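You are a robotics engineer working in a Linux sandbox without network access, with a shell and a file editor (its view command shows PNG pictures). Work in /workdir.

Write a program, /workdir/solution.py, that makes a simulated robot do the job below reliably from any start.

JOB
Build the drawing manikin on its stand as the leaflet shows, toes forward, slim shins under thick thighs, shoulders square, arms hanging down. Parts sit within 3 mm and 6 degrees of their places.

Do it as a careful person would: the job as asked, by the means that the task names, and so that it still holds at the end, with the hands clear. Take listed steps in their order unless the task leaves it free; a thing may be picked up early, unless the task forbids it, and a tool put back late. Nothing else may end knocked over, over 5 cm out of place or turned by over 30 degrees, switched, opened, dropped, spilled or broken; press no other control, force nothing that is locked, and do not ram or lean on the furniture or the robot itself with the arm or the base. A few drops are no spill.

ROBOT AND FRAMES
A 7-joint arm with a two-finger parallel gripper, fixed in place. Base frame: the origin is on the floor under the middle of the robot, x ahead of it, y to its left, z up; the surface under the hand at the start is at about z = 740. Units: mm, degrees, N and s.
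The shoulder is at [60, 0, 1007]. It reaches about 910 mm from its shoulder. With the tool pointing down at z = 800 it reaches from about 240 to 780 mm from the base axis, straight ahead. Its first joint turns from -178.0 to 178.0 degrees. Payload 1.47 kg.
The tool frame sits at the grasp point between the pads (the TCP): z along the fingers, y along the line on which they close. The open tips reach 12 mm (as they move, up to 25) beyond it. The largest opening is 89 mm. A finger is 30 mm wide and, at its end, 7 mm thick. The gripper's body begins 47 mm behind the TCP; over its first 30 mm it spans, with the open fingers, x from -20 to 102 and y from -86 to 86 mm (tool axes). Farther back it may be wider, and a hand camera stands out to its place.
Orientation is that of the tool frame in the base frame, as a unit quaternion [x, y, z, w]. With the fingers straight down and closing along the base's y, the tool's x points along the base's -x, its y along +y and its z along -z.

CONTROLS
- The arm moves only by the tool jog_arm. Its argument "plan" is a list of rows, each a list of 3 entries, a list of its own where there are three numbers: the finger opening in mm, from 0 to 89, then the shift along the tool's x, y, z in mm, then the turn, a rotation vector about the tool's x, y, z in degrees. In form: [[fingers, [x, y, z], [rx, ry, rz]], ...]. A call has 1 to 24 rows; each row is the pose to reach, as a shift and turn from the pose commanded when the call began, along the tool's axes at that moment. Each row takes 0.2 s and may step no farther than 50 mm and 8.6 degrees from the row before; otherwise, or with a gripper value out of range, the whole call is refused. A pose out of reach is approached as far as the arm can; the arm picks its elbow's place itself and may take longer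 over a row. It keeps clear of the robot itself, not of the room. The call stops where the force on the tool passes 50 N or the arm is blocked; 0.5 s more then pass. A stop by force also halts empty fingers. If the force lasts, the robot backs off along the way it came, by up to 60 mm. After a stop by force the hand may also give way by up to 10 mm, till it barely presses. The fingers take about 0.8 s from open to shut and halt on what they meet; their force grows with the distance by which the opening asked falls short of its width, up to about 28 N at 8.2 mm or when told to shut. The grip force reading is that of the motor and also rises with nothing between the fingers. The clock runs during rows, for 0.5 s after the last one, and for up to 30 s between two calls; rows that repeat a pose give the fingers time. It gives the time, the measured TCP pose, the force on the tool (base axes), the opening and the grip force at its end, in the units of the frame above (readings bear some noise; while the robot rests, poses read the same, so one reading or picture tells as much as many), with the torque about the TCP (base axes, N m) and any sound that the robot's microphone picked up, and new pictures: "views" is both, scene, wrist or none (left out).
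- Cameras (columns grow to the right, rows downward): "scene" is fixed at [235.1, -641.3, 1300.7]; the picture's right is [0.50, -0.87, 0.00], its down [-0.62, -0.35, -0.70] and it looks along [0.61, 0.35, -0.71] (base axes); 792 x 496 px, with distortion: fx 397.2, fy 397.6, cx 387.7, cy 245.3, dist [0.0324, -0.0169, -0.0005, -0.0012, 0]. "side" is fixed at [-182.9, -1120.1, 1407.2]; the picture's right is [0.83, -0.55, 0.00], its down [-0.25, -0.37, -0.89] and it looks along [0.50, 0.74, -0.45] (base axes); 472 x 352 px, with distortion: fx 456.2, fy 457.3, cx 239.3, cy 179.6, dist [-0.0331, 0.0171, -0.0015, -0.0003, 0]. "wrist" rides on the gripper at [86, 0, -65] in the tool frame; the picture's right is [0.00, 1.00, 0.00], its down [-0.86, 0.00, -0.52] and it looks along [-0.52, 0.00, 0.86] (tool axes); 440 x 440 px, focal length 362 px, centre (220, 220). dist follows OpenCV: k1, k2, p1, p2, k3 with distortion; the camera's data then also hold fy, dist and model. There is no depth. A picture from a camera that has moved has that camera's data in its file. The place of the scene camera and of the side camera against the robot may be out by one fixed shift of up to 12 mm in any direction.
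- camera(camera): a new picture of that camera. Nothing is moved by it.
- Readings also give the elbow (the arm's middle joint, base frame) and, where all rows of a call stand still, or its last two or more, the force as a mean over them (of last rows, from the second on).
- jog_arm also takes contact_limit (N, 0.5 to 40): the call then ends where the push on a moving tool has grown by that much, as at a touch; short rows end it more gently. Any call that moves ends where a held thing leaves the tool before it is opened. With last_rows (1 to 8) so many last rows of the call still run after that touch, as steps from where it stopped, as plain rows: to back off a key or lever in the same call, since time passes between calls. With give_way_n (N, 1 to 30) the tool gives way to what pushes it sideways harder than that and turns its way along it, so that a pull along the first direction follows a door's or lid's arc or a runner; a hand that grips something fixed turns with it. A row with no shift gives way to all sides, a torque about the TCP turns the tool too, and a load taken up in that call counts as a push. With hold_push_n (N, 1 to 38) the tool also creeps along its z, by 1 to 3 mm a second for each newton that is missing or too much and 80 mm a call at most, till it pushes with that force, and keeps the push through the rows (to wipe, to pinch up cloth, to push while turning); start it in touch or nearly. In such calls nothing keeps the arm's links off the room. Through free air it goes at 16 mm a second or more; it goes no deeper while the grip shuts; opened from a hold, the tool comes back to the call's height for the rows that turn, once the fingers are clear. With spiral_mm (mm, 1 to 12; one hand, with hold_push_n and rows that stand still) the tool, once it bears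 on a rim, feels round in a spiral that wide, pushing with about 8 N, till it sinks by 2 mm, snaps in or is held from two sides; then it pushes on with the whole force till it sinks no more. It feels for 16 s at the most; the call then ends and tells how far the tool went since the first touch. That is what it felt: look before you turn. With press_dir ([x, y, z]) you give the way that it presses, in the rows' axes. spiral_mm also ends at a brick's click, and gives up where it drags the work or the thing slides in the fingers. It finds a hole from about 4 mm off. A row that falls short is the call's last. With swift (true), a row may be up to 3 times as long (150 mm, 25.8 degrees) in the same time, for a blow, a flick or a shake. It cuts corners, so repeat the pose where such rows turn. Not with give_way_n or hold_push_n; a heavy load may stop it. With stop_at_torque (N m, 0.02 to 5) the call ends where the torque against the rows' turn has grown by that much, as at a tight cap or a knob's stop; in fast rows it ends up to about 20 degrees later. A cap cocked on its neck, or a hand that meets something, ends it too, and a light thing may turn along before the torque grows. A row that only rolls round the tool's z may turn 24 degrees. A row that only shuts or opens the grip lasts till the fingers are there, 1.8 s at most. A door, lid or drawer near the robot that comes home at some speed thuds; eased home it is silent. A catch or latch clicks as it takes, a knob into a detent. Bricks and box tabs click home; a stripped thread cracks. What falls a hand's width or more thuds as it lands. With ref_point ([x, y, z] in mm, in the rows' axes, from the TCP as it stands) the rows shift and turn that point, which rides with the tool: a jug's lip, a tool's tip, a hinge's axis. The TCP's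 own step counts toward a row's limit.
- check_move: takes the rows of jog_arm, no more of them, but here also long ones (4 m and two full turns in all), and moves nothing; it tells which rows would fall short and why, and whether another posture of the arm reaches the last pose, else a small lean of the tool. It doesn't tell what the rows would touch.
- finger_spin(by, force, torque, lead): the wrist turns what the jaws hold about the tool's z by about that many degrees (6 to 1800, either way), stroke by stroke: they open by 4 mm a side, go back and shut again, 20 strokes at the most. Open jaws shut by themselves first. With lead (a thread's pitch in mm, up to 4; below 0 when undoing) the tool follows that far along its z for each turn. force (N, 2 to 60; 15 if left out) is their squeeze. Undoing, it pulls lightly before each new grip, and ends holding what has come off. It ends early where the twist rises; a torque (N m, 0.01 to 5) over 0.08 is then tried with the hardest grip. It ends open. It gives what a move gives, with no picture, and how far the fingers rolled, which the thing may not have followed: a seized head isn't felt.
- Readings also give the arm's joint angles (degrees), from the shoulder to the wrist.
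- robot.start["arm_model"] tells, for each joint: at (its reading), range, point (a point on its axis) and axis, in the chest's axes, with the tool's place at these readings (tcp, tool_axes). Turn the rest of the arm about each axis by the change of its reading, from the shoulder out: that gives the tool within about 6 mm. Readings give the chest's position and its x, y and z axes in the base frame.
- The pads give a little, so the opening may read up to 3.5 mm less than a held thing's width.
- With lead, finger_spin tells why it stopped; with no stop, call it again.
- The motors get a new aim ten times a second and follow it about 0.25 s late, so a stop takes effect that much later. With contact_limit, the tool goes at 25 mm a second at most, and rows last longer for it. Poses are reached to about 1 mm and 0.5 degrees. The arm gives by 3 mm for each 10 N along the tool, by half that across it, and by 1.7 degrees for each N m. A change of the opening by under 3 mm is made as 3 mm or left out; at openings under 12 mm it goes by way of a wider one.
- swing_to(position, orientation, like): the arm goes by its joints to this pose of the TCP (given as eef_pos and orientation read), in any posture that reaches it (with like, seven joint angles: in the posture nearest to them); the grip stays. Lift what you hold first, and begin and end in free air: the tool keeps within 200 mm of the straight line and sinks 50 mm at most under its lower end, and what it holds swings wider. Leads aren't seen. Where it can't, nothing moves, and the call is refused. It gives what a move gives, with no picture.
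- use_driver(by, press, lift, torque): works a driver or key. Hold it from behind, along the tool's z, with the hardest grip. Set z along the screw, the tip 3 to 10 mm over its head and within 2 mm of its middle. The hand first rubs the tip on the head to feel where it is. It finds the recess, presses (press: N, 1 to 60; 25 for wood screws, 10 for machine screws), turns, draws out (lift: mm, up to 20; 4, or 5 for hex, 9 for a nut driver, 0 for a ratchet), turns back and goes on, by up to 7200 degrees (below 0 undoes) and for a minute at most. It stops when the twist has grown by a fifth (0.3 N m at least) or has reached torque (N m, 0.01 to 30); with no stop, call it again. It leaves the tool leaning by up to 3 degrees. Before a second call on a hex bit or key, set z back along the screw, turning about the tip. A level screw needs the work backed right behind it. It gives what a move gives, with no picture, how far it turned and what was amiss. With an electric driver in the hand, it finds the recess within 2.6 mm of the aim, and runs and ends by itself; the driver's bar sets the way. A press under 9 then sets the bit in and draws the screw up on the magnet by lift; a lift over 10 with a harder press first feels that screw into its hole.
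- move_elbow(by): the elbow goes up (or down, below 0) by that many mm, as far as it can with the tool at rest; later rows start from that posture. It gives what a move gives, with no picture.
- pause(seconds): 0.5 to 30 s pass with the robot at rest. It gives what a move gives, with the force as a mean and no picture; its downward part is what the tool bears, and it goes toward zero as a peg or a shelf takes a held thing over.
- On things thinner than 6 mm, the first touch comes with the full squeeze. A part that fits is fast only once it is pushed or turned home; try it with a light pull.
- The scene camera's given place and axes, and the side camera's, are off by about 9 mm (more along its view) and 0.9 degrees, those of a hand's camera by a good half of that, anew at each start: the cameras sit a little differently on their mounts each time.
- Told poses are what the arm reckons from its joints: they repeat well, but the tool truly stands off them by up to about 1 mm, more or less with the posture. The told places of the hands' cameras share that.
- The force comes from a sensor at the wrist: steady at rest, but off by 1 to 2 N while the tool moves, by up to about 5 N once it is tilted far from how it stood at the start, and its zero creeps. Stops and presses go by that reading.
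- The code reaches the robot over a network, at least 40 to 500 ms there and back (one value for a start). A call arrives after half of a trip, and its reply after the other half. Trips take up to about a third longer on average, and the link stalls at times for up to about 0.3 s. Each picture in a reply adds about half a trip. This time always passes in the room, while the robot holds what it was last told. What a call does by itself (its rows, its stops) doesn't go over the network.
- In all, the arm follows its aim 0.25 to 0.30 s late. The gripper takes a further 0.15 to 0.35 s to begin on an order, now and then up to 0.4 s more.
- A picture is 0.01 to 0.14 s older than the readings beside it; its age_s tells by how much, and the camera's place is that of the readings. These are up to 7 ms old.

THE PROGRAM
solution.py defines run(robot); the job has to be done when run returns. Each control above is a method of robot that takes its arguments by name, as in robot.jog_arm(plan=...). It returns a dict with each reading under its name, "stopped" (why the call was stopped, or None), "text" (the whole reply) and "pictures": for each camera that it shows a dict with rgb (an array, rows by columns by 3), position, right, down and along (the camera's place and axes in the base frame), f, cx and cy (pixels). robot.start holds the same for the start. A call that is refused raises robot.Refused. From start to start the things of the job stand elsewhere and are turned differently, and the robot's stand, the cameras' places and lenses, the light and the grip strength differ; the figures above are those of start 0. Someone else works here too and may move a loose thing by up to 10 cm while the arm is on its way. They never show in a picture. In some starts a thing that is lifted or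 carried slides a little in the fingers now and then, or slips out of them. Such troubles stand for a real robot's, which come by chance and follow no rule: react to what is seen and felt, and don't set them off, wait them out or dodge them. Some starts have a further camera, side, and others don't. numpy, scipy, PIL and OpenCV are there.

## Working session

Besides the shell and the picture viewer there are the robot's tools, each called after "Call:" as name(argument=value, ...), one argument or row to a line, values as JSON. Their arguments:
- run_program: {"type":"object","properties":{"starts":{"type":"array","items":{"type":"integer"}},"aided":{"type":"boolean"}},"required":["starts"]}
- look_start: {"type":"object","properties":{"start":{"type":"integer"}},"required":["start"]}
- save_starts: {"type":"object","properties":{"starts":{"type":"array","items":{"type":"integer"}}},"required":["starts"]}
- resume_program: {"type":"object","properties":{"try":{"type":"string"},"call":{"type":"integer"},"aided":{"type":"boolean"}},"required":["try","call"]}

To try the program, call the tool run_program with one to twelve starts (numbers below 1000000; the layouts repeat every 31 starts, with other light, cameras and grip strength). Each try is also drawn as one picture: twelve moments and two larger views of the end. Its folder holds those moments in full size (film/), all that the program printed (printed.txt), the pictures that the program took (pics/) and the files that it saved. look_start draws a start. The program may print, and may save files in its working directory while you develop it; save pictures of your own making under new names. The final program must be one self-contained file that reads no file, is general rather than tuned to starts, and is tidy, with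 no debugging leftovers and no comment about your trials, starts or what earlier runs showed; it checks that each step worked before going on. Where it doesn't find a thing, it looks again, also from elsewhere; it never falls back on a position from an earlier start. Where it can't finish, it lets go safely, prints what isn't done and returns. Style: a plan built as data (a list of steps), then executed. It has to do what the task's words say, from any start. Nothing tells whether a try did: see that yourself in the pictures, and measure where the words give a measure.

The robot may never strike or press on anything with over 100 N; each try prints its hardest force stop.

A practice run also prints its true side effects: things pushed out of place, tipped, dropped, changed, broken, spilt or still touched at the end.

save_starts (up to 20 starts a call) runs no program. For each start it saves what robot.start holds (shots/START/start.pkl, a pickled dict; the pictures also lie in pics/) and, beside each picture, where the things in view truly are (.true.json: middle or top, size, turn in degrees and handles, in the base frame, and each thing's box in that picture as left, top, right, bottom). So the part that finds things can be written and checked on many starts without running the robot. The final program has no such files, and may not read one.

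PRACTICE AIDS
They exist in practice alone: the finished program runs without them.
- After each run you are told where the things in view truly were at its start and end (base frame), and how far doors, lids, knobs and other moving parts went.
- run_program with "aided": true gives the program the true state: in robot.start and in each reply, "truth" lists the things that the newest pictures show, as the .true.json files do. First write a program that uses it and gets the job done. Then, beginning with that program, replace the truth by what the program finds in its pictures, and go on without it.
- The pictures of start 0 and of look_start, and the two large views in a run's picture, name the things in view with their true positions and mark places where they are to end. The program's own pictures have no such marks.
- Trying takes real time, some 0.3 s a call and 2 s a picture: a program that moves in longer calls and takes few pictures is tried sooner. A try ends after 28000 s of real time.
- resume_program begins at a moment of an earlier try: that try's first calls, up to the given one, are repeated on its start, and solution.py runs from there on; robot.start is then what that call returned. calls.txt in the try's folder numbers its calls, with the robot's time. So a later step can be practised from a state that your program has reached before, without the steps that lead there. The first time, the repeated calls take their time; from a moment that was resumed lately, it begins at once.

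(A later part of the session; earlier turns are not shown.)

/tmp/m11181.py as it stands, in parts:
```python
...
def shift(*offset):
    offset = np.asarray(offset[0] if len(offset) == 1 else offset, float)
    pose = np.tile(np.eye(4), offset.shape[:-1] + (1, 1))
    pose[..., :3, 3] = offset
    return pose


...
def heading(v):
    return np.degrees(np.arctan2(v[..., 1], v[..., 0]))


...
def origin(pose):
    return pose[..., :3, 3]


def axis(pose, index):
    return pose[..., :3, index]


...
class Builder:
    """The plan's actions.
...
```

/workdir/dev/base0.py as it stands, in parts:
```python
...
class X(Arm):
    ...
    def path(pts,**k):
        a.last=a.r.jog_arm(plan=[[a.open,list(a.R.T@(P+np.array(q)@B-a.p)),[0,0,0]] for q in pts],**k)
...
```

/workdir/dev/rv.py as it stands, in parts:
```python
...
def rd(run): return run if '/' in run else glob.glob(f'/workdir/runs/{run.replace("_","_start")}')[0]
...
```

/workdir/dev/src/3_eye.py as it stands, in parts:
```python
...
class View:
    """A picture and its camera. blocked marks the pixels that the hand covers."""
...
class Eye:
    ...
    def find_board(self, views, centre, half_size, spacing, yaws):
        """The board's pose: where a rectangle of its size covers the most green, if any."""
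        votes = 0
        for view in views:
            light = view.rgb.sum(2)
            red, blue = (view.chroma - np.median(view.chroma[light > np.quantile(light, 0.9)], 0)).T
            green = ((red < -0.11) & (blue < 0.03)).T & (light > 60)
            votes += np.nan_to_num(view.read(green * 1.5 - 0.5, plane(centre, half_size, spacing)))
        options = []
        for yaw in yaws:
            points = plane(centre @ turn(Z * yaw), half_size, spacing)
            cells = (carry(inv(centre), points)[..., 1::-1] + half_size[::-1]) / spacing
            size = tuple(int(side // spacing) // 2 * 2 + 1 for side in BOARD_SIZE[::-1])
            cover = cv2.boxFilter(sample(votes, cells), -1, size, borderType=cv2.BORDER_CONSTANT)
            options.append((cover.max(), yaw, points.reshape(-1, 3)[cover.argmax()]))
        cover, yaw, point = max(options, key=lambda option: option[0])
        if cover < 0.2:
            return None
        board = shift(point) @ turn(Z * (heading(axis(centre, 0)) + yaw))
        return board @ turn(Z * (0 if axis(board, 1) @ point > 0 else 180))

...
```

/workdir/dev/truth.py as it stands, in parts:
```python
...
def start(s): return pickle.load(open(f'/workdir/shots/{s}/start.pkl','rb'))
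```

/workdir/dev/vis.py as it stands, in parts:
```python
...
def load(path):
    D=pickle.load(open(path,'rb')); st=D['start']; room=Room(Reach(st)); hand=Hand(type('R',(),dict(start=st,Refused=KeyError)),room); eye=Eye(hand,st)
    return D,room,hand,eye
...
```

Call:
save_starts(
  starts=[5000,5001,5002,5003,5004,5005,5006,5007,5008,5009,5010,5011,5012,5013,5014,5015,5016,5017,5018,5019],
)

```text
shots/5000: start.pkl, pics/000_scene.true.json, pics/000_wrist.true.json, pics/000_side.true.json
shots/5001: start.pkl, pics/000_scene.true.json, pics/000_wrist.true.json, pics/000_side.true.json
shots/5002: start.pkl, pics/000_scene.true.json, pics/000_wrist.true.json, pics/000_side.true.json
shots/5003: start.pkl, pics/000_scene.true.json, pics/000_wrist.true.json, pics/000_side.true.json
shots/5004: start.pkl, pics/000_scene.true.json, pics/000_wrist.true.json, pics/000_side.true.json
shots/5005: start.pkl, pics/000_scene.true.json, pics/000_wrist.true.json, pics/000_side.true.json
shots/5006: start.pkl, pics/000_scene.true.json, pics/000_wrist.true.json, pics/000_side.true.json
shots/5007: start.pkl, pics/000_scene.true.json, pics/000_wrist.true.json, pics/000_side.true.json
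shots/5008: start.pkl, pics/000_scene.true.json, pics/000_wrist.true.json, pics/000_side.true.json
shots/5009: start.pkl, pics/000_scene.true.json, pics/000_wrist.true.json, pics/000_side.true.json
shots/5010: start.pkl, pics/000_scene.true.json, pics/000_wrist.true.json, pics/000_side.true.json
shots/5011: start.pkl, pics/000_scene.true.json, pics/000_wrist.true.json, pics/000_side.true.json
shots/5012: start.pkl, pics/000_scene.true.json, pics/000_wrist.true.json, pics/000_side.true.json
shots/5013: start.pkl, pics/000_scene.true.json, pics/000_wrist.true.json, pics/000_side.true.json
shots/5014: start.pkl, pics/000_scene.true.json, pics/000_wrist.true.json, pics/000_side.true.json
shots/5015: start.pkl, pics/000_scene.true.json, pics/000_wrist.true.json, pics/000_side.true.json
shots/5016: start.pkl, pics/000_scene.true.json, pics/000_wrist.true.json, pics/000_side.true.json
shots/5017: start.pkl, pics/000_scene.true.json, pics/000_wrist.true.json, pics/000_side.true.json
shots/5018: start.pkl, pics/000_scene.true.json, pics/000_wrist.true.json, pics/000_side.true.json
shots/5019: start.pkl, pics/000_scene.true.json, pics/000_wrist.true.json, pics/000_side.true.json
```

Call:
save_starts(
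  starts=[5020,5021,5022,5023,5024,5025,5026,5027,5028,5029,5030,5031,5032,5033,5034,5035,5036,5037,5038,5039],
)

```text
shots/5020: start.pkl, pics/000_scene.true.json, pics/000_wrist.true.json, pics/000_side.true.json
shots/5021: start.pkl, pics/000_scene.true.json, pics/000_wrist.true.json, pics/000_side.true.json
shots/5022: start.pkl, pics/000_scene.true.json, pics/000_wrist.true.json, pics/000_side.true.json
shots/5023: start.pkl, pics/000_scene.true.json, pics/000_wrist.true.json, pics/000_side.true.json
shots/5024: start.pkl, pics/000_scene.true.json, pics/000_wrist.true.json, pics/000_side.true.json
shots/5025: start.pkl, pics/000_scene.true.json, pics/000_wrist.true.json, pics/000_side.true.json
shots/5026: start.pkl, pics/000_scene.true.json, pics/000_wrist.true.json, pics/000_side.true.json
shots/5027: start.pkl, pics/000_scene.true.json, pics/000_wrist.true.json, pics/000_side.true.json
shots/5028: start.pkl, pics/000_scene.true.json, pics/000_wrist.true.json, pics/000_side.true.json
shots/5029: start.pkl, pics/000_scene.true.json, pics/000_wrist.true.json, pics/000_side.true.json
shots/5030: start.pkl, pics/000_scene.true.json, pics/000_wrist.true.json, pics/000_side.true.json
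shots/5031: start.pkl, pics/000_scene.true.json, pics/000_wrist.true.json, pics/000_side.true.json
shots/5032: start.pkl, pics/000_scene.true.json, pics/000_wrist.true.json, pics/000_side.true.json
shots/5033: start.pkl, pics/000_scene.true.json, pics/000_wrist.true.json, pics/000_side.true.json
shots/5034: start.pkl, pics/000_scene.true.json, pics/000_wrist.true.json, pics/000_side.true.json
shots/5035: start.pkl, pics/000_scene.true.json, pics/000_wrist.true.json, pics/000_side.true.json
shots/5036: start.pkl, pics/000_scene.true.json, pics/000_wrist.true.json, pics/000_side.true.json
shots/5037: start.pkl, pics/000_scene.true.json, pics/000_wrist.true.json, pics/000_side.true.json
shots/5038: start.pkl, pics/000_scene.true.json, pics/000_wrist.true.json, pics/000_side.true.json
shots/5039: start.pkl, pics/000_scene.true.json, pics/000_wrist.true.json, pics/000_side.true.json
```

Call:
save_starts(
  starts=[5040,5041,5042,5043,5044,5045,5046,5047,5048,5049,5050,5051,5052,5053,5054,5055,5056,5057,5058,5059],
)

```text
shots/5040: start.pkl, pics/000_scene.true.json, pics/000_wrist.true.json, pics/000_side.true.json
shots/5041: start.pkl, pics/000_scene.true.json, pics/000_wrist.true.json, pics/000_side.true.json
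shots/5042: start.pkl, pics/000_scene.true.json, pics/000_wrist.true.json, pics/000_side.true.json
shots/5043: start.pkl, pics/000_scene.true.json, pics/000_wrist.true.json, pics/000_side.true.json
shots/5044: start.pkl, pics/000_scene.true.json, pics/000_wrist.true.json, pics/000_side.true.json
shots/5045: start.pkl, pics/000_scene.true.json, pics/000_wrist.true.json, pics/000_side.true.json
shots/5046: start.pkl, pics/000_scene.true.json, pics/000_wrist.true.json, pics/000_side.true.json
shots/5047: start.pkl, pics/000_scene.true.json, pics/000_wrist.true.json, pics/000_side.true.json
shots/5048: start.pkl, pics/000_scene.true.json, pics/000_wrist.true.json, pics/000_side.true.json
shots/5049: start.pkl, pics/000_scene.true.json, pics/000_wrist.true.json, pics/000_side.true.json
shots/5050: start.pkl, pics/000_scene.true.json, pics/000_wrist.true.json, pics/000_side.true.json
shots/5051: start.pkl, pics/000_scene.true.json, pics/000_wrist.true.json, pics/000_side.true.json
shots/5052: start.pkl, pics/000_scene.true.json, pics/000_wrist.true.json, pics/000_side.true.json
shots/5053: start.pkl, pics/000_scene.true.json, pics/000_wrist.true.json, pics/000_side.true.json
shots/5054: start.pkl, pics/000_scene.true.json, pics/000_wrist.true.json, pics/000_side.true.json
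shots/5055: start.pkl, pics/000_scene.true.json, pics/000_wrist.true.json, pics/000_side.true.json
shots/5056: start.pkl, pics/000_scene.true.json, pics/000_wrist.true.json, pics/000_side.true.json
shots/5057: start.pkl, pics/000_scene.true.json, pics/000_wrist.true.json, pics/000_side.true.json
shots/5058: start.pkl, pics/000_scene.true.json, pics/000_wrist.true.json, pics/000_side.true.json
shots/5059: start.pkl, pics/000_scene.true.json, pics/000_wrist.true.json, pics/000_side.true.json
```

```bash
cd /workdir/dev; cat > tmp/h1.py <<'E'
import sys; sys.path.insert(0,'/workdir/dev')
from rv import *
for s in (105,109):
    st=pickle.load(open(rd(f'039_{s}')+'/start.pkl','rb'))
    for n,p in st['pictures'].items():
        l=p['rgb'].astype(float).sum(2); print(s,n,(l==765).mean(),np.quantile(l,[.5,.9]),(l>np.quantile(l,.9)).sum())
E
OMP_NUM_THREADS=1 python tmp/h1.py; cat ../runs/039_start109/printed.txt | head
```

```text
105 scene 0.16555677745193875 [749. 765.] 0
105 wrist 4.132231404958678e-05 [522. 636.] 19033
105 side 0.0 [465. 579.] 16586
109 scene 0.0 [442. 532.] 38025
109 wrist 0.052050619834710744 [563. 760.] 19158
109 side 0.0 [565. 630.] 16453
numpy/_core/fromnumeric.py:3860: RuntimeWarning: Mean of empty slice.
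  return _methods._mean(a, axis=axis, dtype=dtype,
numpy/_core/_methods.py:136: RuntimeWarning: invalid value encountered in divide
  ret = um.true_divide(
left arm: the hand was stopped on its way
The manikin is built.
```

```bash
cd /workdir/dev; sed -i 's/red, blue = (view.chroma - np.median(view.chroma\[light > np.quantile(light, 0.9)\], 0)).T/white = np.median(view.chroma[light >= np.quantile(light, 0.9)], 0)\n            red, blue = (view.chroma - white).T/' src/3_eye.py; grep -n "white = " src/3_eye.py
cat > tmp/h2.py <<'E'
import sys,json; sys.path.insert(0,'/workdir/dev')
from rv import *
paths=sorted(glob.glob('/workdir/shots/*/start.pkl'),key=lambda p:int(p.split('/')[-2]))+sorted(glob.glob('/workdir/runs/03[679]_*/start.pkl'))
rows=[]
for p in paths:
    st=pickle.load(open(p,'rb')); name=p.split('/')[-2]
    b=Builder(type('R',(),dict(start=st,Refused=KeyError))); e=b.scout.eye
    pics=[st['pictures'][n] for n in ('scene','wrist')]
    board=e.find_board([View(q) for q in pics],shift(450,0,749),np.array([900,900]),10,range(0,180,2))
    w=st['pictures']['wrist']['rgb'].astype(float); s=st['pictures']['scene']['rgb'].astype(float)
    lay=int(name.split('start')[-1])%31
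    rows.append((lay,name,None if board is None else np.r_[origin(board)[:2],heading(axis(board,0))],(s.min(2)>=254).mean(),(w.max(2)>=254).mean(),w.mean(),'side' in st['pictures']))
for r in sorted(rows,key=lambda r:r[0]): print(*map(fmt,r))
E
OMP_NUM_THREADS=1 python tmp/h2.py
```

```text
160:        self.white = np.nanmedian(seen[:, :, beyond > 35], axis=(0, 2))
314:            white = np.median(view.chroma[light >= np.quantile(light, 0.9)], 0)
0 0 [ 443.85 -110.28  -88.  ] 0.00 0.00 117.83 True
0 31 [ 440. -100.  -90.] 0.00 0.00 106.55 True
0 5022 [ 433.85 -110.63  -88.  ] 0.00 0.00 140.58 True
0 5053 [ 444.89 -140.26  -88.  ] 0.02 0.00 150.27 True
0 036_start62 [ 434.2  -120.62  -88.  ] 0.00 0.00 120.72 True
1 1 [539.53 267.18 -46.  ] 0.00 0.00 157.50 True
1 32 [551.48 263.44 -44.  ] 0.00 0.01 161.07 True
1 5023 [546.97 288.27 -46.  ] 0.00 0.00 135.38 True
1 5054 [532.58 274.37 -46.  ] 0.00 0.00 132.93 True
1 037_start1 [539.53 267.18 -46.  ] 0.00 0.00 157.50 True
1 039_start1 [539.53 267.18 -46.  ] 0.00 0.00 157.50 True
2 2 [438.61 247.33 -44.  ] 0.00 0.01 149.83 True
2 5024 [433.85 290.24 -46.  ] 0.00 0.00 122.71 True
2 5055 [426.41 269.15 -46.  ] 0.00 0.00 120.51 True
2 037_start2 [438.61 247.33 -44.  ] 0.00 0.01 149.83 True
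3 3 [427.22 -79.25 -92.  ] 0.00 0.00 122.36 True
3 5025 [426.87 -89.25 -92.  ] 0.00 0.00 144.41 True
3 5056 [ 440. -120.  -90.] 0.00 0.00 128.72 True
4 4 [337.66 358.72 -44.  ] 0.00 0.00 116.14 True
4 35 [363.89 333.89 -46.  ] 0.00 0.00 140.57 True
4 5026 [344.85 351.77 -44.  ] 0.01 0.00 126.29 True
4 5057 [345.1  337.63 -44.  ] 0.00 0.00 135.99 True
4 036_start66 [363.89 333.89 -46.  ] 0.00 0.00 118.39 True
5 5 [372.39 394.69 -44.  ] 0.00 0.00 143.47 True
5 5027 [386.21 397.15 -46.  ] 0.00 0.00 151.30 True
5 5058 [379.58 387.74 -44.  ] 0.00 0.00 155.62 True
5 036_start67 [372.39 394.69 -44.  ] 0.00 0.00 124.77 True
6 6 [279.86 428.43 -44.  ] 0.00 0.00 118.55 True
6 5028 [265.72 428.18 -44.  ] 0.00 0.01 131.44 True
6 5059 [280.11 414.29 -44.  ] 0.00 0.00 126.03 True
7 7 [359.24 337.88 -44.  ] 0.00 0.02 133.42 True
7 5029 [369.79 314.43 -42.  ] 0.00 0.00 122.73 True
7 037_start100 [366.18 345.07 -44.  ] 0.00 0.00 122.32 True
7 037_start7 [359.24 337.88 -44.  ] 0.00 0.02 133.42 True
8 8 [384.48 298.17 -46.  ] 0.02 0.03 136.55 True
8 39 [405.57 290.73 -46.  ] 0.00 0.00 118.76 True
8 5030 [406.31 333.15 -46.  ] 0.03 0.00 120.34 True
8 037_start101 [409.34 303.39 -44.  ] 0.00 0.01 124.20 True
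9 9 [430. -90. -90.] 0.00 0.00 113.22 True
9 40 [397.24 -78.21 -92.  ] 0.00 0.00 124.76 True
9 5000 [ 426.17 -109.24  -92.  ] 0.00 0.00 122.28 True
9 5031 [ 436.17 -109.58  -92.  ] 0.00 0.00 121.66 True
9 036_start71 [ 425.82 -119.23  -92.  ] 0.00 0.00 129.85 True
9 037_start102 [420. -80. -90.] 0.00 0.00 130.65 True
10 10 [447.99 289.99 -46.  ] 0.01 0.00 122.03 True
10 41 [441.29 311.33 -46.  ] 0.00 0.00 142.48 True
10 5001 [452.01 289.99 -44.  ] 0.00 0.01 133.31 True
10 5032 [430.68 296.69 -44.  ] 0.00 0.00 123.50 True
10 037_start10 [447.99 289.99 -46.  ] 0.01 0.00 122.03 True
10 037_start103 [448.24 304.13 -46.  ] 0.00 0.00 133.81 True
11 11 [388.5  281.81 -44.  ] 0.00 0.00 144.95 True
11 5002 [395.45 289.01 -44.  ] 0.00 0.01 141.79 True
11 5033 [395.7  274.87 -44.  ] 0.00 0.00 128.25 True
11 037_start104 [395.7  274.87 -44.  ] 0.04 0.01 161.23 True
12 12 [371.12 386.5  -48.  ] 0.00 0.03 137.60 True
12 5003 [377.82 379.06 -48.  ] 0.00 0.00 110.74 True
12 5034 [371.12 386.5  -48.  ] 0.02 0.00 122.17 True
12 036_start43 [377.82 379.06 -48.  ] 0.00 0.00 112.33 True
12 039_start105 [371.82 383.26 -46.  ] 0.24 0.00 156.48 True
13 13 [492.63 416.51 -46.  ] 0.01 0.00 152.39 True
13 5004 [464.6  431.15 -46.  ] 0.00 0.01 124.63 True
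13 5035 [492.38 402.37 -46.  ] 0.01 0.02 137.74 True
13 037_start13 [492.63 416.51 -46.  ] 0.01 0.00 152.39 True
13 039_start106 [499.4  411.05 -44.  ] 0.00 0.00 132.86 True
14 14 [409.05 299.54 -48.  ] 0.00 0.00 118.93 True
14 5005 [405.32 276.59 -46.  ] 0.03 0.01 145.55 True
14 5036 [415.   277.98 -48.  ] 0.02 0.00 117.17 True
14 039_start107 [412.02 255.26 -46.  ] 0.00 0.00 109.70 True
15 15 [436.14 388.73 -44.  ] 0.00 0.00 142.10 True
15 5006 [428.95 395.67 -44.  ] 0.00 0.00 137.95 True
15 5037 [436.39 374.59 -44.  ] 0.01 0.01 140.93 True
15 039_start108 [422.   388.48 -44.  ] 0.00 0.01 153.95 True
16 16 [448.98 346.55 -46.  ] 0.00 0.04 149.94 True
16 5007 [469.57 310.83 -46.  ] 0.00 0.00 132.03 True
16 5038 [483.71 310.59 -46.  ] 0.00 0.00 109.87 True
16 039_start109 [483.96 324.73 -46.  ] 0.00 0.14 177.11 True
17 17 [343.05 355.47 -46.  ] 0.02 0.00 122.03 True
17 5008 [350.24 362.42 -46.  ] 0.00 0.01 160.60 True
17 5039 [350.24 362.42 -46.  ] 0.00 0.00 157.20 True
17 039_start110 [343.05 355.47 -46.  ] 0.00 0.00 125.62 True
18 18 [438.36 261.47 -44.  ] 0.03 0.00 131.70 True
18 5009 [438.36 261.47 -44.  ] 0.00 0.00 125.27 True
18 5040 [452.5  261.71 -44.  ] 0.00 0.00 125.48 True
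18 037_start18 [438.36 261.47 -44.  ] 0.03 0.00 131.70 True
18 039_start111 [429.99 246.78 -42.  ] 0.00 0.00 132.35 True
19 19 [497.11 267.92 -46.  ] 0.03 0.00 147.70 True
19 5010 [508.82 276.84 -44.  ] 0.01 0.00 120.55 True
19 5041 [466.4 276.1 -44. ] 0.00 0.00 116.92 True
19 039_start112 [502.36 241.37 -44.  ] 0.00 0.01 134.17 True
20 20 [450.95 459.67 -46.  ] 0.00 0.01 134.54 True
20 5011 [450.7  445.53 -46.  ] 0.00 0.02 146.92 True
20 5042 [443.51 438.59 -46.  ] 0.00 0.00 128.19 True
20 039_start113 [450.95 459.67 -46.  ] 0.00 0.01 136.14 True
21 21 [477.5 360.2 -46. ] 0.00 0.00 135.47 True
21 5012 [493.2  361.43 -44.  ] 0.00 0.00 145.50 True
21 5043 [479.3  347.05 -44.  ] 0.00 0.00 140.14 True
21 037_start21 [477.5 360.2 -46. ] 0.00 0.00 135.47 True
21 039_start114 [491.4  345.81 -46.  ] 0.00 0.00 100.08 True
22 22 [391.68 305.12 -46.  ] 0.00 0.00 111.65 True
22 5013 [380.82 317.04 -44.  ] 0.00 0.00 114.68 True
22 5044 [384.73 312.31 -46.  ] 0.01 0.00 154.74 True
22 036_start53 [384.48 298.17 -46.  ] 0.00 0.00 105.63 True
22 039_start115 [399.36 340.35 -46.  ] 0.00 0.00 123.06 True
23 23 [421.19 375.33 -46.  ] 0.00 0.00 133.21 True
23 5014 [408.6  345.81 -44.  ] 0.00 0.00 125.18 True
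23 5045 [420.94 361.19 -46.  ] 0.00 0.00 140.50 True
23 036_start54 [420.94 361.19 -46.  ] 0.00 0.00 142.01 True
24 24 [419.46 276.35 -46.  ] 0.01 0.00 120.62 True
24 5015 [433.6 276.1 -46. ] 0.01 0.00 119.64 True
24 5046 [417.28 254.03 -44.  ] 0.00 0.00 143.24 True
24 036_start55 [440.3  254.77 -46.  ] 0.00 0.00 131.67 True
25 25 [380.57 331.18 -44.  ] 0.00 0.01 152.34 True
25 5016 [366.43 330.93 -44.  ] 0.04 0.01 158.86 True
25 5047 [366.68 316.79 -44.  ] 0.00 0.00 116.63 True
26 26 [440. -10. -90.] 0.01 0.00 133.17 True
26 5017 [440. -10. -90.] 0.00 0.05 131.73 True
26 5048 [440. -20. -90.] 0.00 0.30 168.41 True
26 036_start57 [440. -10. -90.] 0.00 0.00 139.05 True
27 27 [416.53 -98.89 -92.  ] 0.00 0.00 123.60 True
27 5018 [430. -90. -90.] 0.00 0.00 143.73 True
27 5049 [416.53 -98.89 -92.  ] 0.00 0.00 133.96 True
27 036_start58 [430. -90. -90.] 0.00 0.00 118.08 True
28 28 [378.03 333.65 -46.  ] 0.00 0.00 123.18 True
28 5019 [342.8  341.33 -46.  ] 0.00 0.00 117.68 True
28 5050 [377.78 319.51 -46.  ] 0.00 0.01 123.83 True
28 036_start59 [354.78 344.87 -48.  ] 0.00 0.00 109.39 True
29 29 [416.04 324.73 -44.  ] 0.03 0.00 131.72 True
29 5020 [429.94 339.11 -44.  ] 0.02 0.00 110.63 True
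29 5051 [437.13 332.17 -44.  ] 0.00 0.00 134.37 True
29 036_start60 [422.99 331.92 -44.  ] 0.00 0.00 113.64 True
30 30 [419.96 304.63 -46.  ] 0.01 0.02 166.51 True
30 5021 [420.45 332.91 -46.  ] 0.00 0.00 127.09 True
30 5052 [417.22 320.35 -48.  ] 0.00 0.00 120.19 True
```

```bash
cd /workdir/dev; python - <<'E'
import cv2,numpy as np
ims=[cv2.imread(f'/workdir/shots/{s}/pics/000_wrist.png') for s in (5048,5017,30)]+[cv2.imread('/workdir/runs/039_start109/pics/000_wrist.png')]
cv2.imwrite('/tmp/b.png',np.hstack(ims))
E
OMP_NUM_THREADS=1 python rv.py 039_112 27 28 29 41; sed -n 1,200p ../runs/039_start112/notes.txt | cut -c1-220 | sed -n '18,75p'; cat ../runs/039_start112/stops.txt | cut -c1-200
```

```text
 231  14 patch 35 shin [567.81  92.1  783.98] [-0.  0.  1.] 1.05 1.00
 262  14 stock [-0.66 -4.33 -1.98 -0.4  -0.19 -0.08] [498.83 262.58 749.  ] [425.84 228.84 749.    -0.     0.    59.99] () (stand)
 262  14 STEP stand
 277  14 turn -25
 308  15 take stand 0 0 [ -0.     0.    48.19 127.28 127.28  -0.  ] [ 0.22  0.2  -0.  ] 0.97 422.00
 316  15 width 46.00 [-0.36 -0.34  0.11]
 352  19 stand [ 0.45 -0.45  0.    0.   -0.   -0.06] 0.99 0.64
 352  19 STEP upright
 352  19 STEP left foot
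 364  20 take foot 37.29 7.50 [ -0.     9.    28.89 127.28 127.28  -0.  ] [0.36 0.24 0.  ] 1.00 74.00
 372  20 width 19.60 [ 0.05 -0.23 -0.29]
 388  21 load foot [ 0.03  0.21  0.23  0.28 -0.52  1.43] 1.00 0.63 40.00
 395  22 load foot [-0.03  0.07  0.22 -0.03 -0.51  0.39] 0.94 0.63 49.00
 400  23 load foot [-0.    0.12  0.2  -0.06 -0.62  0.51] 1.00 0.63 53.00
 400  23 sight 3 ((stand [ 0. -0.  0. -0. -0.  0.] 0.99 1078.00))
 400  23 pins [ 0.  0. 30.] 0.00
 412  23 peck [0. 0.] [ 0.25 -0.3  -1.4 ]
 421  23 peck [0. 0.] [-0.31 -0.21 -0.3 ]
 428  23 peck [1.5 0. ] [ 1.75 -0.07  1.3 ]
 436  23 peck [-1.5  0. ] [-0.75 -0.14 -0.3 ]
 444  23 peck [0.75 1.3 ] [0.18 0.67 0.1 ]
 452  23 peck [-0.75 -1.3 ] [-0.4  -0.51  0.  ]
 462  23 peck [-0.75  1.3 ] [-1.01  1.75 -6.5 ]
 474  23 seat 4 [ 1.22 -0.11  0.11 -0.1  -0.01  0.25]
 474  23 seated [ 1.22 -0.11  0.11 -0.1  -0.01  0.25]
 483  24 after left foot [0.72 0.12 0.07 0.8  0.34 1.  ] (0.90 1.33) 1.00 63.00
 483  24 STEP right foot
 490  25 take foot 38.56 7.50 [ -0.     9.    28.89 127.28 127.28  -0.  ] [0.21 0.09 0.  ] 1.00 74.00
 498  25 width 19.60 [-0.26  0.69  0.11]
 510  26 load foot [-0.68  0.02  0.15 -0.09 -0.57 -0.17] 0.97 0.63 50.00
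 517  27 load foot [-2.49  0.08  0.09 -0.07 -0.31  0.21] 1.00 0.63 48.00
 521  28 load foot [-2.51  0.02  0.09 -0.09 -0.31 -0.35] 1.00 0.63 52.00
 522  28 sight 3 ((stand [ 0.  0.  0. -0. -0.  0.] 0.99 1033.00))
 522  28 pins [ 0.  0. 30.] 0.00
 533  28 peck [0. 0.] [ 0.63 -0.18 -1.71]
 542  28 TROUBLE the foot slipped in the fingers
 542  28 STEP free hand
 546  28 STEP overview
 625  42 filled left foot 0.94
 625  42 filled right foot 0.61
 625  42 filled left shin 0.22
 625  42 filled right shin 0.49
 627  42 patch 370 hips [232.37 330.15 764.24] [ 0.01 -0.    1.  ] 1.07 1.00
 629  42 patch 335 arm [228.59 545.4  758.07] [0.28 0.96 0.03] 1.06 1.00
 632  42 patch 277 arm [784.71  -7.26 758.79] [ 0.21 -0.98  0.03] 1.07 1.00
 635  42 patch 250 chest [705.69 228.16 781.78] [-0. -0.  1.] 1.08 1.00
 636  42 patch 123 waist ball [376.17 535.08 759.04] [-0. -0.  1.] 1.06 1.00
 637  42 patch 65 head [671.96  63.38 778.64] [0. 0. 1.] 1.00 1.00
 640  42 patch 54 thigh [550.38 270.26 787.92] [-0. -0.  1.] 1.07 0.99
 642  42 patch 53 thigh [473.18 333.07 787.92] [-0. -0.  1.] 1.07 1.00
 645  42 patch 36 waist ball [411.25 277.5  787.41] [ 1.   -0.08  0.06] 0.35 0.52
 647  42 patch 34 shin [630.56 310.16 783.98] [0. 0. 1.] 1.00 1.00
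 650  42 patch 29 shin [567.81  91.9  783.98] [ 0. -0.  1.] 1.04 1.00
 699  45 patch 36 foot [412.49 277.75 781.79] [ 0.99 -0.05  0.09] 0.14 0.28
 813  62 patch 39 foot [412.44 277.21 782.14] [1.   0.   0.05] 0.20 0.35
 815  62 stock [-0.66 -4.33 -1.98 -0.4  -0.19 -0.08] [498.83 262.58 749.  ] [ 410.35  247.25  749.     -0.     -0.   -128.94] (foot) (stand left foot)
 815  62 STEP stand
 815  62 STEP upright
 324  15 [426. 229. 797.] 46.0 [-0.2 -0.3 -0.7] stopped in row 5: the force on the tool changed by as much as was asked; the commanded pose now lies on the row's line, as far along as the tool got
 412  23 [415. 210. 826.] 19.6 [-0.3  0.  -0.1] stopped in row 9: the force on the tool changed by as much as was asked; the commanded pose now lies on the row's line, as far along as the tool got
 421  23 [415. 211. 826.] 19.6 [ 0.1 -0.3 -0.3] stopped in row 7: the force on the tool changed by as much as was asked; the commanded pose now lies on the row's line, as far along as the tool got
 428  23 [414. 213. 828.] 19.6 [ 0.2 -0.6  0.1] stopped in row 4: the force on the tool changed by as much as was asked; the commanded pose now lies on the row's line, as far along as the tool got
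 436  23 [415. 211. 826.] 19.6 [-0.1 -0.3  0. ] stopped in row 7: the force on the tool changed by as much as was asked; the commanded pose now lies on the row's line, as far along as the tool got
 444  23 [414. 211. 826.] 19.6 [ 0.4 -0.3  0.2] stopped in row 7: the force on the tool changed by as much as was asked; the commanded pose now lies on the row's line, as far along as the tool got
 452  23 [415. 211. 826.] 19.6 [-0.2 -0.4 -0.1] stopped in row 6: the force on the tool changed by as much as was asked; the commanded pose now lies on the row's line, as far along as the tool got
 474  23 [414. 209. 798.] 19.6 [ 0.  -0.5  0.6] stopped in row 22: the force on the tool changed by as much as was asked; the commanded pose now lies on the row's line, as far along as the tool got
 533  28 [448. 231. 826.] 19.6 [-0.5 -0.2  0.2] stopped in row 10: the force on the tool changed by as much as was asked; the commanded pose now lies on the row's line, as far along as the tool got
 542  28 [448. 231. 822.] 0.0 [ 0.1 -0.2 -0.5] stopped in row 11: the held thing left the tool; the commanded pose is now the measured one
```

View /tmp/b.png

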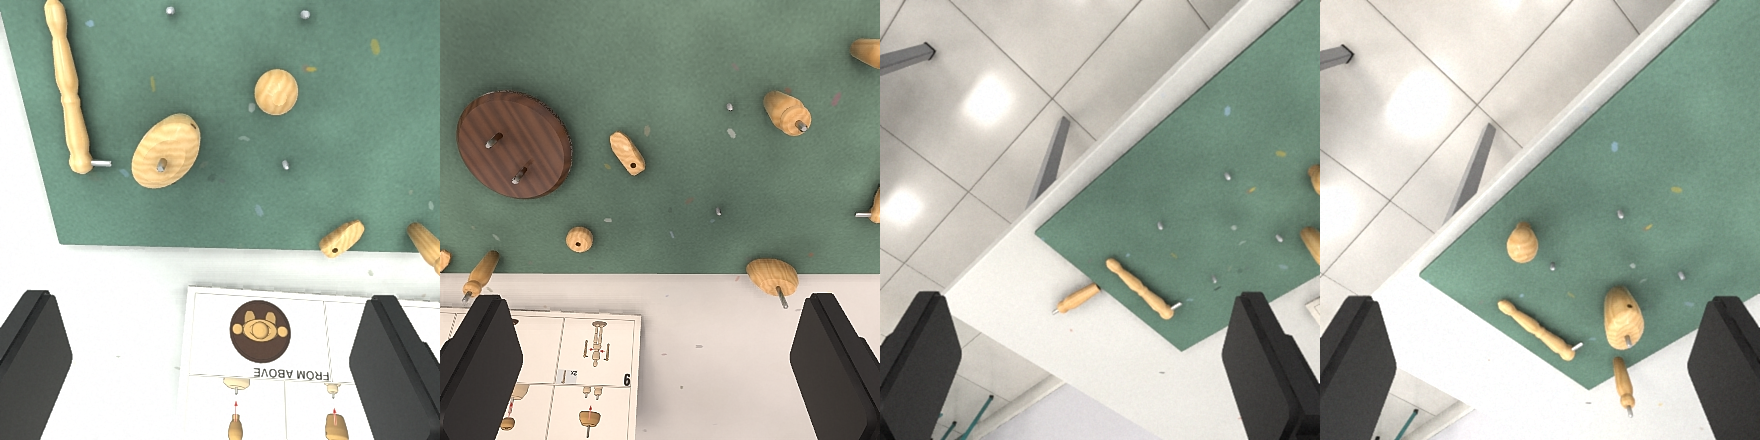

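View /tmp/a.png

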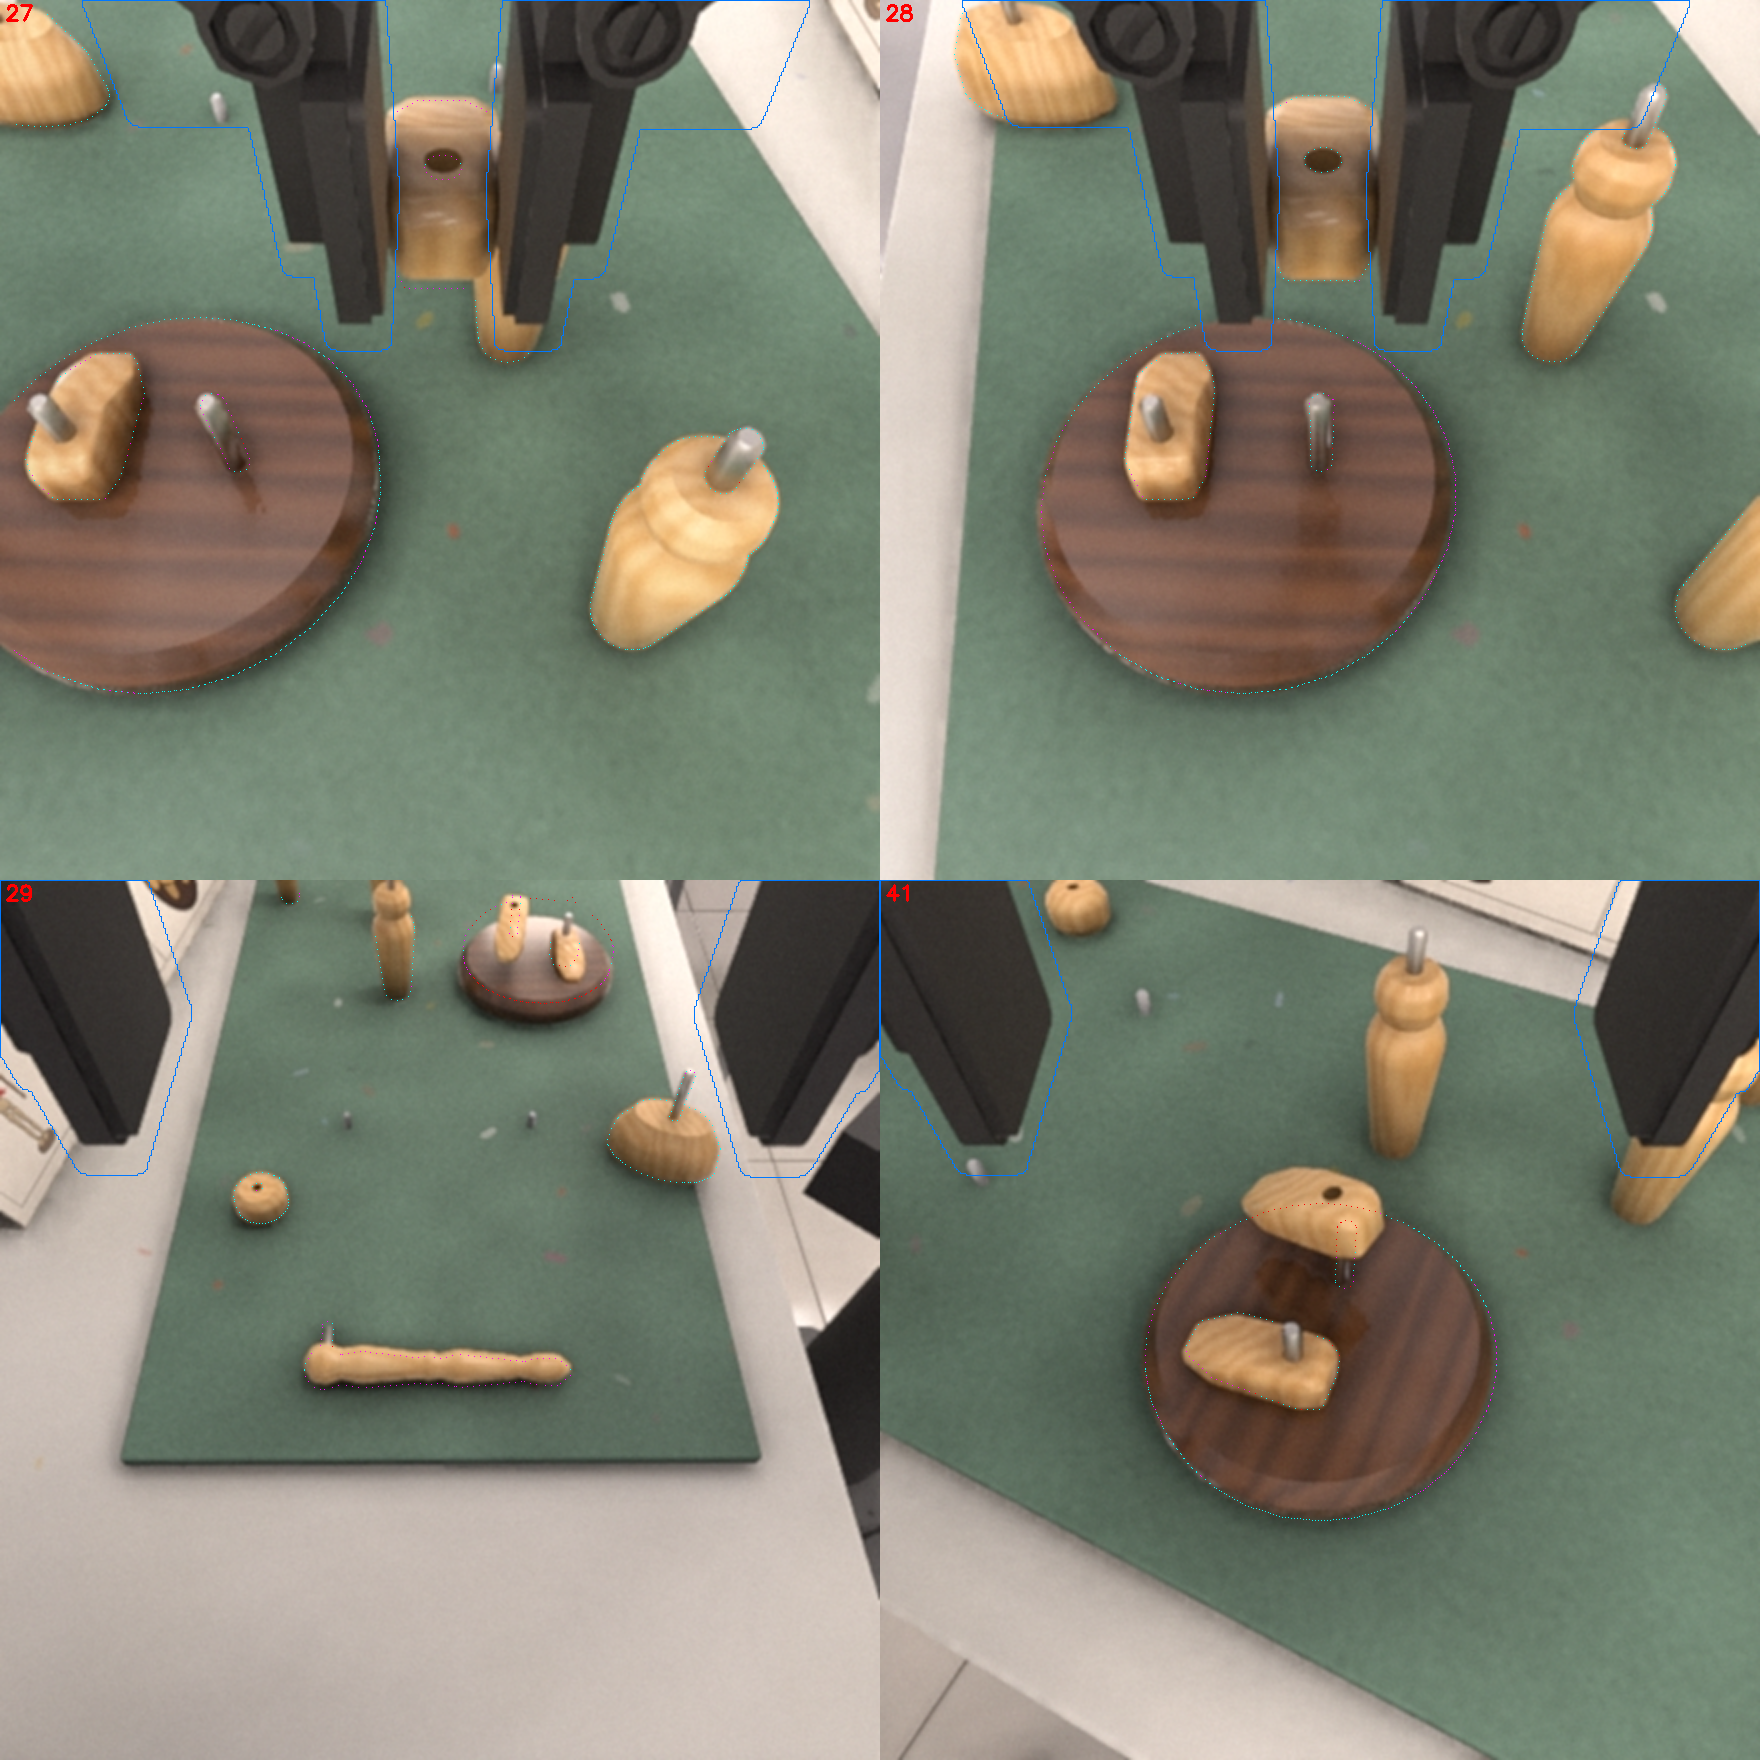

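```bash
cd /workdir/dev; cat tmp/slips.py; for f in ../runs/0{2[5-9],3*}_start*/notes.txt; do awk -v F=$(basename $(dirname $f)) '/TROUBLE.*slipped/{print F": "prev2" || "prev" || "$0} {prev2=prev; prev=substr($0,1,46)}' $f; done | cut -c1-190
```

```text
import sys,glob,re,numpy as np
for d in sorted(sum((glob.glob(f'/workdir/runs/{r}_*') for r in sys.argv[1:]),[])):
    L=open(d+'/notes.txt').readlines(); out=[]; n=0
    for i,l in enumerate(L):
        if ' width ' in l:
            name=L[i-1].split()[3]; n+=1; first=True
            for k,m in enumerate(L[i+1:]):
                if ' width ' in m or ' after ' in m or 'STEP' in m: break
                if 'slipped' in m: out.append(f'#{n}{name}:DROP{"" if k==0 else "(late)"}+{int(m.split()[0])-int(l.split()[0])}s'); break
                if ' load ' in m and first:
                    v=np.array(re.findall(r'\[([^\]]*)\]',m)[0].split(),float); first=False
                    if np.linalg.norm(v[:3])>2 or abs(v[4])>5: out.append(f'#{n}{name}:{v[[0,2,4]].round(1).tolist()}')
    print(d[14:],n,*out)
026_start2:  283  21 take foot 38.18 7.50 [ -0.     9.     ||  290  21 width 19.60 [ 0.45 -0.07  0.2 ] ||  299  21 TROUBLE the foot slipped in the fingers
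029_start2:  237  18 peck [0. 0.] [-0.81 -0.55 -1.3 ] ||  245  18 peck [1.5 0. ] [ 2.61  0.05 -0.5 ] ||  247  18 TROUBLE the foot slipped in the fingers
031_start1: 1474 101 take head 11.03 0 [  -3.26   -1.88    || 1482 101 width 32.00 [-0.47 -0.   -0.26] || 1488 101 TROUBLE the head slipped in the fingers
031_start10: 1159  74 take head 11.02 0 [   2.66    2.66    || 1166  74 width 32.90 [ 0.15  0.26 -0.15] || 1173  74 TROUBLE the head slipped in the fingers
031_start13:  570  42 sight 3 ((stand [-0.  0.  0. -0.  0.  ||  570  42 pins [ 0.  0. 30.] 0 ||  574  42 TROUBLE the foot slipped in the fingers
031_start2:  452  30 take foot 37.25 7.50 [ -0.     9.     ||  459  30 width 19.60 [ 0.88 -0.69 -0.29] ||  465  30 TROUBLE the foot slipped in the fingers
031_start2: 1374  99 take head 11.18 0 [   0.97    3.64    || 1384  99 width 32.80 [ 0.49 -0.55  0.14] || 1388  99 TROUBLE the head slipped in the fingers
031_start21: 1145  51 STEP free hand || 1150  52 load foot [ 1.98 -0.14  0.18 -0.9   0 || 1161  52 TROUBLE the foot slipped in the fingers
031_start21: 2160 141 take hips 19.02 0 [ -0.     0.    26. || 2171 141 width 39.20 [-0.17  0.55  0.71] || 2178 141 TROUBLE the hips slipped in the fingers
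031_start21: 2957 224 take chest 64.20 40 [   0.      4.09  || 2968 224 width 61.20 [ 0.24 -0.08  0.01] || 2974 224 TROUBLE the chest slipped in the fingers
031_start7:  765  42 take thigh 4.26 0 [  -0.     -0.      ||  773  42 width 28.30 [-0.42  0.66  0.35] ||  780  42 TROUBLE the thigh slipped in the fingers
032_start1:  619  36 take shin 8.42 0 [ -0.    -0.    60.9 ||  625  36 width 21.80 [0.53 0.19 0.34] ||  636  36 TROUBLE the shin slipped in the fingers
032_start1: 1000  69 take hips 35.99 16.50 [  3.6   -0.    || 1009  69 width 39.00 [-0.44 -0.19 -0.45] || 1013  69 TROUBLE the hips slipped in the fingers
032_start1: 1170  84 take hips 26.48 0 [   0.     -0.      || 1179  84 width 39.70 [ 0.29 -0.14  0.16] || 1191  84 TROUBLE the hips slipped in the fingers
032_start1: 1347  99 take hips 121.69 46 [ -0.    11.89  1 || 1358  99 width 67.80 [-0.07  0.86 -0.14] || 1362  99 TROUBLE the hips slipped in the fingers
032_start1: 2009 137 take arm 136.65 65.25 [ -0.   -24.78  || 2018 137 width 14.40 [-0.1   0.07  0.07] || 2033 137 TROUBLE the arm slipped in the fingers
032_start10:  392  20 take foot 37.26 7.50 [  -0.      9.   ||  399  20 width 19.60 [ 0.06  0.5  -0.5 ] ||  409  20 TROUBLE the foot slipped in the fingers
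032_start10: 1418  88 take waist ball 23.17 7.50 [ -0.      || 1428  88 width 30.00 [-0.01 -0.85 -0.21] || 1437  88 TROUBLE the waist ball slipped in the fingers
032_start10: 2358 135 take arm 57.94 16.25 [  6.02  22.45   || 2366 135 width 16.30 [-0.16 -0.06  0.48] || 2390 135 TROUBLE the arm slipped in the fingers
032_start10: 2948 171 STEP free hand || 2976 172 load arm [ 1.55  0.84  1.04 13.45  0. || 2983 172 TROUBLE the arm slipped in the fingers
032_start11:  795  40 take thigh 4.31 0 [ -0.    -0.    65. ||  801  40 width 28.40 [-0.65  0.21  0.64] ||  805  40 TROUBLE the thigh slipped in the fingers
032_start18:  608  31 take shin 9.08 0 [ -0.     0.    60.9 ||  615  31 width 22.10 [-0.06  0.16  0.82] ||  625  31 TROUBLE the shin slipped in the fingers
032_start18:  827  49 take shin 79.46 31.25 [  -0.    -21.5 ||  834  49 width 21.60 [-0.53 -0.16 -0.05] ||  837  49 TROUBLE the shin slipped in the fingers
032_start18: 1183  76 take thigh 8.69 0 [  0.     0.    65. || 1192  76 width 28.30 [-0.18  0.16 -0.05] || 1199  76 TROUBLE the thigh slipped in the fingers
032_start18: 1443  97 take hips 21.68 7.50 [   0.     -0.   || 1453  97 width 38.90 [0.31 0.04 0.14] || 1465  97 TROUBLE the hips slipped in the fingers
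032_start18: 1923 147 take hips 146.98 46 [ -0.    13.73    || 1937 147 width 67.90 [-0.13 -0.74  0.42] || 1943 147 TROUBLE the hips slipped in the fingers
032_start19:  380  20 take foot 37.26 7.50 [ -0.     9.     ||  388  20 width 19.60 [ 0.09 -0.36 -0.2 ] ||  391  20 TROUBLE the foot slipped in the fingers
032_start21:  529  28 take foot 194.73 139.25 [  -0.     -7 ||  539  28 width 20.00 [ 0.11 -0.39  0.55] ||  549  28 TROUBLE the foot slipped in the fingers
032_start21: 2580 120 take head 11.12 0 [  -0.97   -3.64    || 2589 120 width 32.80 [-0.2   0.01  0.14] || 2598 120 TROUBLE the head slipped in the fingers
036_start60:  794  31 take foot 62.77 7.50 [  -0.      9.   ||  801  31 width 19.50 [0.38 0.38 0.37] ||  810  31 TROUBLE the foot slipped in the fingers
036_start62:  660  39 take foot 37.27 7.50 [  -0.      9.   ||  668  39 width 19.50 [-0.28  0.11  0.41] ||  675  39 TROUBLE the foot slipped in the fingers
036_start62:  899  59 take foot 109.52 69 [  -0.    -19.    ||  905  59 width 20.80 [-0.08 -0.23 -0.28] ||  907  59 TROUBLE the foot slipped in the fingers
036_start62: 1040  74 take foot 104.28 60 [ -0.   -10.    2 || 1048  74 width 20.80 [-0.27  0.06 -0.18] || 1051  74 TROUBLE the foot slipped in the fingers
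037_start101:  486  23 peck [ 0.75 -1.3 ] [ 1.18 -1.3   1.5  ||  497  24 load foot [ 2.83 -0.02 -0.17 -0.42  0 ||  500  24 TROUBLE the foot slipped in the fingers
037_start103:  699  36 take shin 12.29 0 [  -1.      3.74    ||  707  36 width 22.00 [0.05 0.11 0.05] ||  720  36 TROUBLE the shin slipped in the fingers
037_start13:  662  33 take shin 5.02 0 [ -0.     0.    60.9 ||  672  33 width 21.10 [ 0.33 -0.66 -0.66] ||  682  33 TROUBLE the shin slipped in the fingers
037_start13:  842  48 take shin 5.02 0 [ -0.    -0.    60.9 ||  851  48 width 21.50 [ 0.16 -0.23  0.34] ||  858  48 TROUBLE the shin slipped in the fingers
037_start13: 1466  92 take waist ball 28.09 0 [  -3.95   -2 || 1479  92 width 30.70 [ 0.22  0.03 -0.04] || 1491  92 TROUBLE the waist ball slipped in the fingers
037_start18:  502  25 take shin 5.48 0 [ -0.    -0.    60.9 ||  513  25 width 22.10 [ 0.07 -0.06 -0.27] ||  520  25 TROUBLE the shin slipped in the fingers
037_start18: 1788 102 take head 12.00 0 [   0.     -0.      || 1799 102 width 32.40 [-0.67  0.16  0.4 ] || 1809 102 TROUBLE the head slipped in the fingers
037_start2:  330  15 take foot 37.26 7.50 [ -0.     9.     ||  337  15 width 19.60 [-0.18 -0.42 -0.5 ] ||  341  15 TROUBLE the foot slipped in the fingers
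037_start21:  576  25 take foot 192.24 139.25 [  -0.     -7 ||  587  25 width 20.90 [-0.58  0.61  0.17] ||  594  25 TROUBLE the foot slipped in the fingers
037_start21:  870  45 take shin 5.02 0 [  0.     0.    60.9 ||  881  45 width 21.60 [-0.14  0.53  0.23] ||  885  45 TROUBLE the shin slipped in the fingers
039_start1: 1170  68 take chest 11.26 0 [   2.03    0.     || 1181  68 width 39.00 [ 0.26 -0.51 -0.27] || 1192  68 TROUBLE the chest slipped in the fingers
039_start110: 1214  65 take chest 5.75 0 [   0.     -0.      || 1222  65 width 39.30 [ 0.06  0.22 -0.73] || 1231  65 TROUBLE the chest slipped in the fingers
039_start112:  522  28 pins [ 0.  0. 30.] 0.00 ||  533  28 peck [0. 0.] [ 0.63 -0.18 -1.71] ||  542  28 TROUBLE the foot slipped in the fingers
039_start115:  739  36 take shin 6.82 0 [  -0.     -0.     6 ||  747  36 width 21.80 [-0.14 -0.25 -0.27] ||  755  36 TROUBLE the shin slipped in the fingers
```

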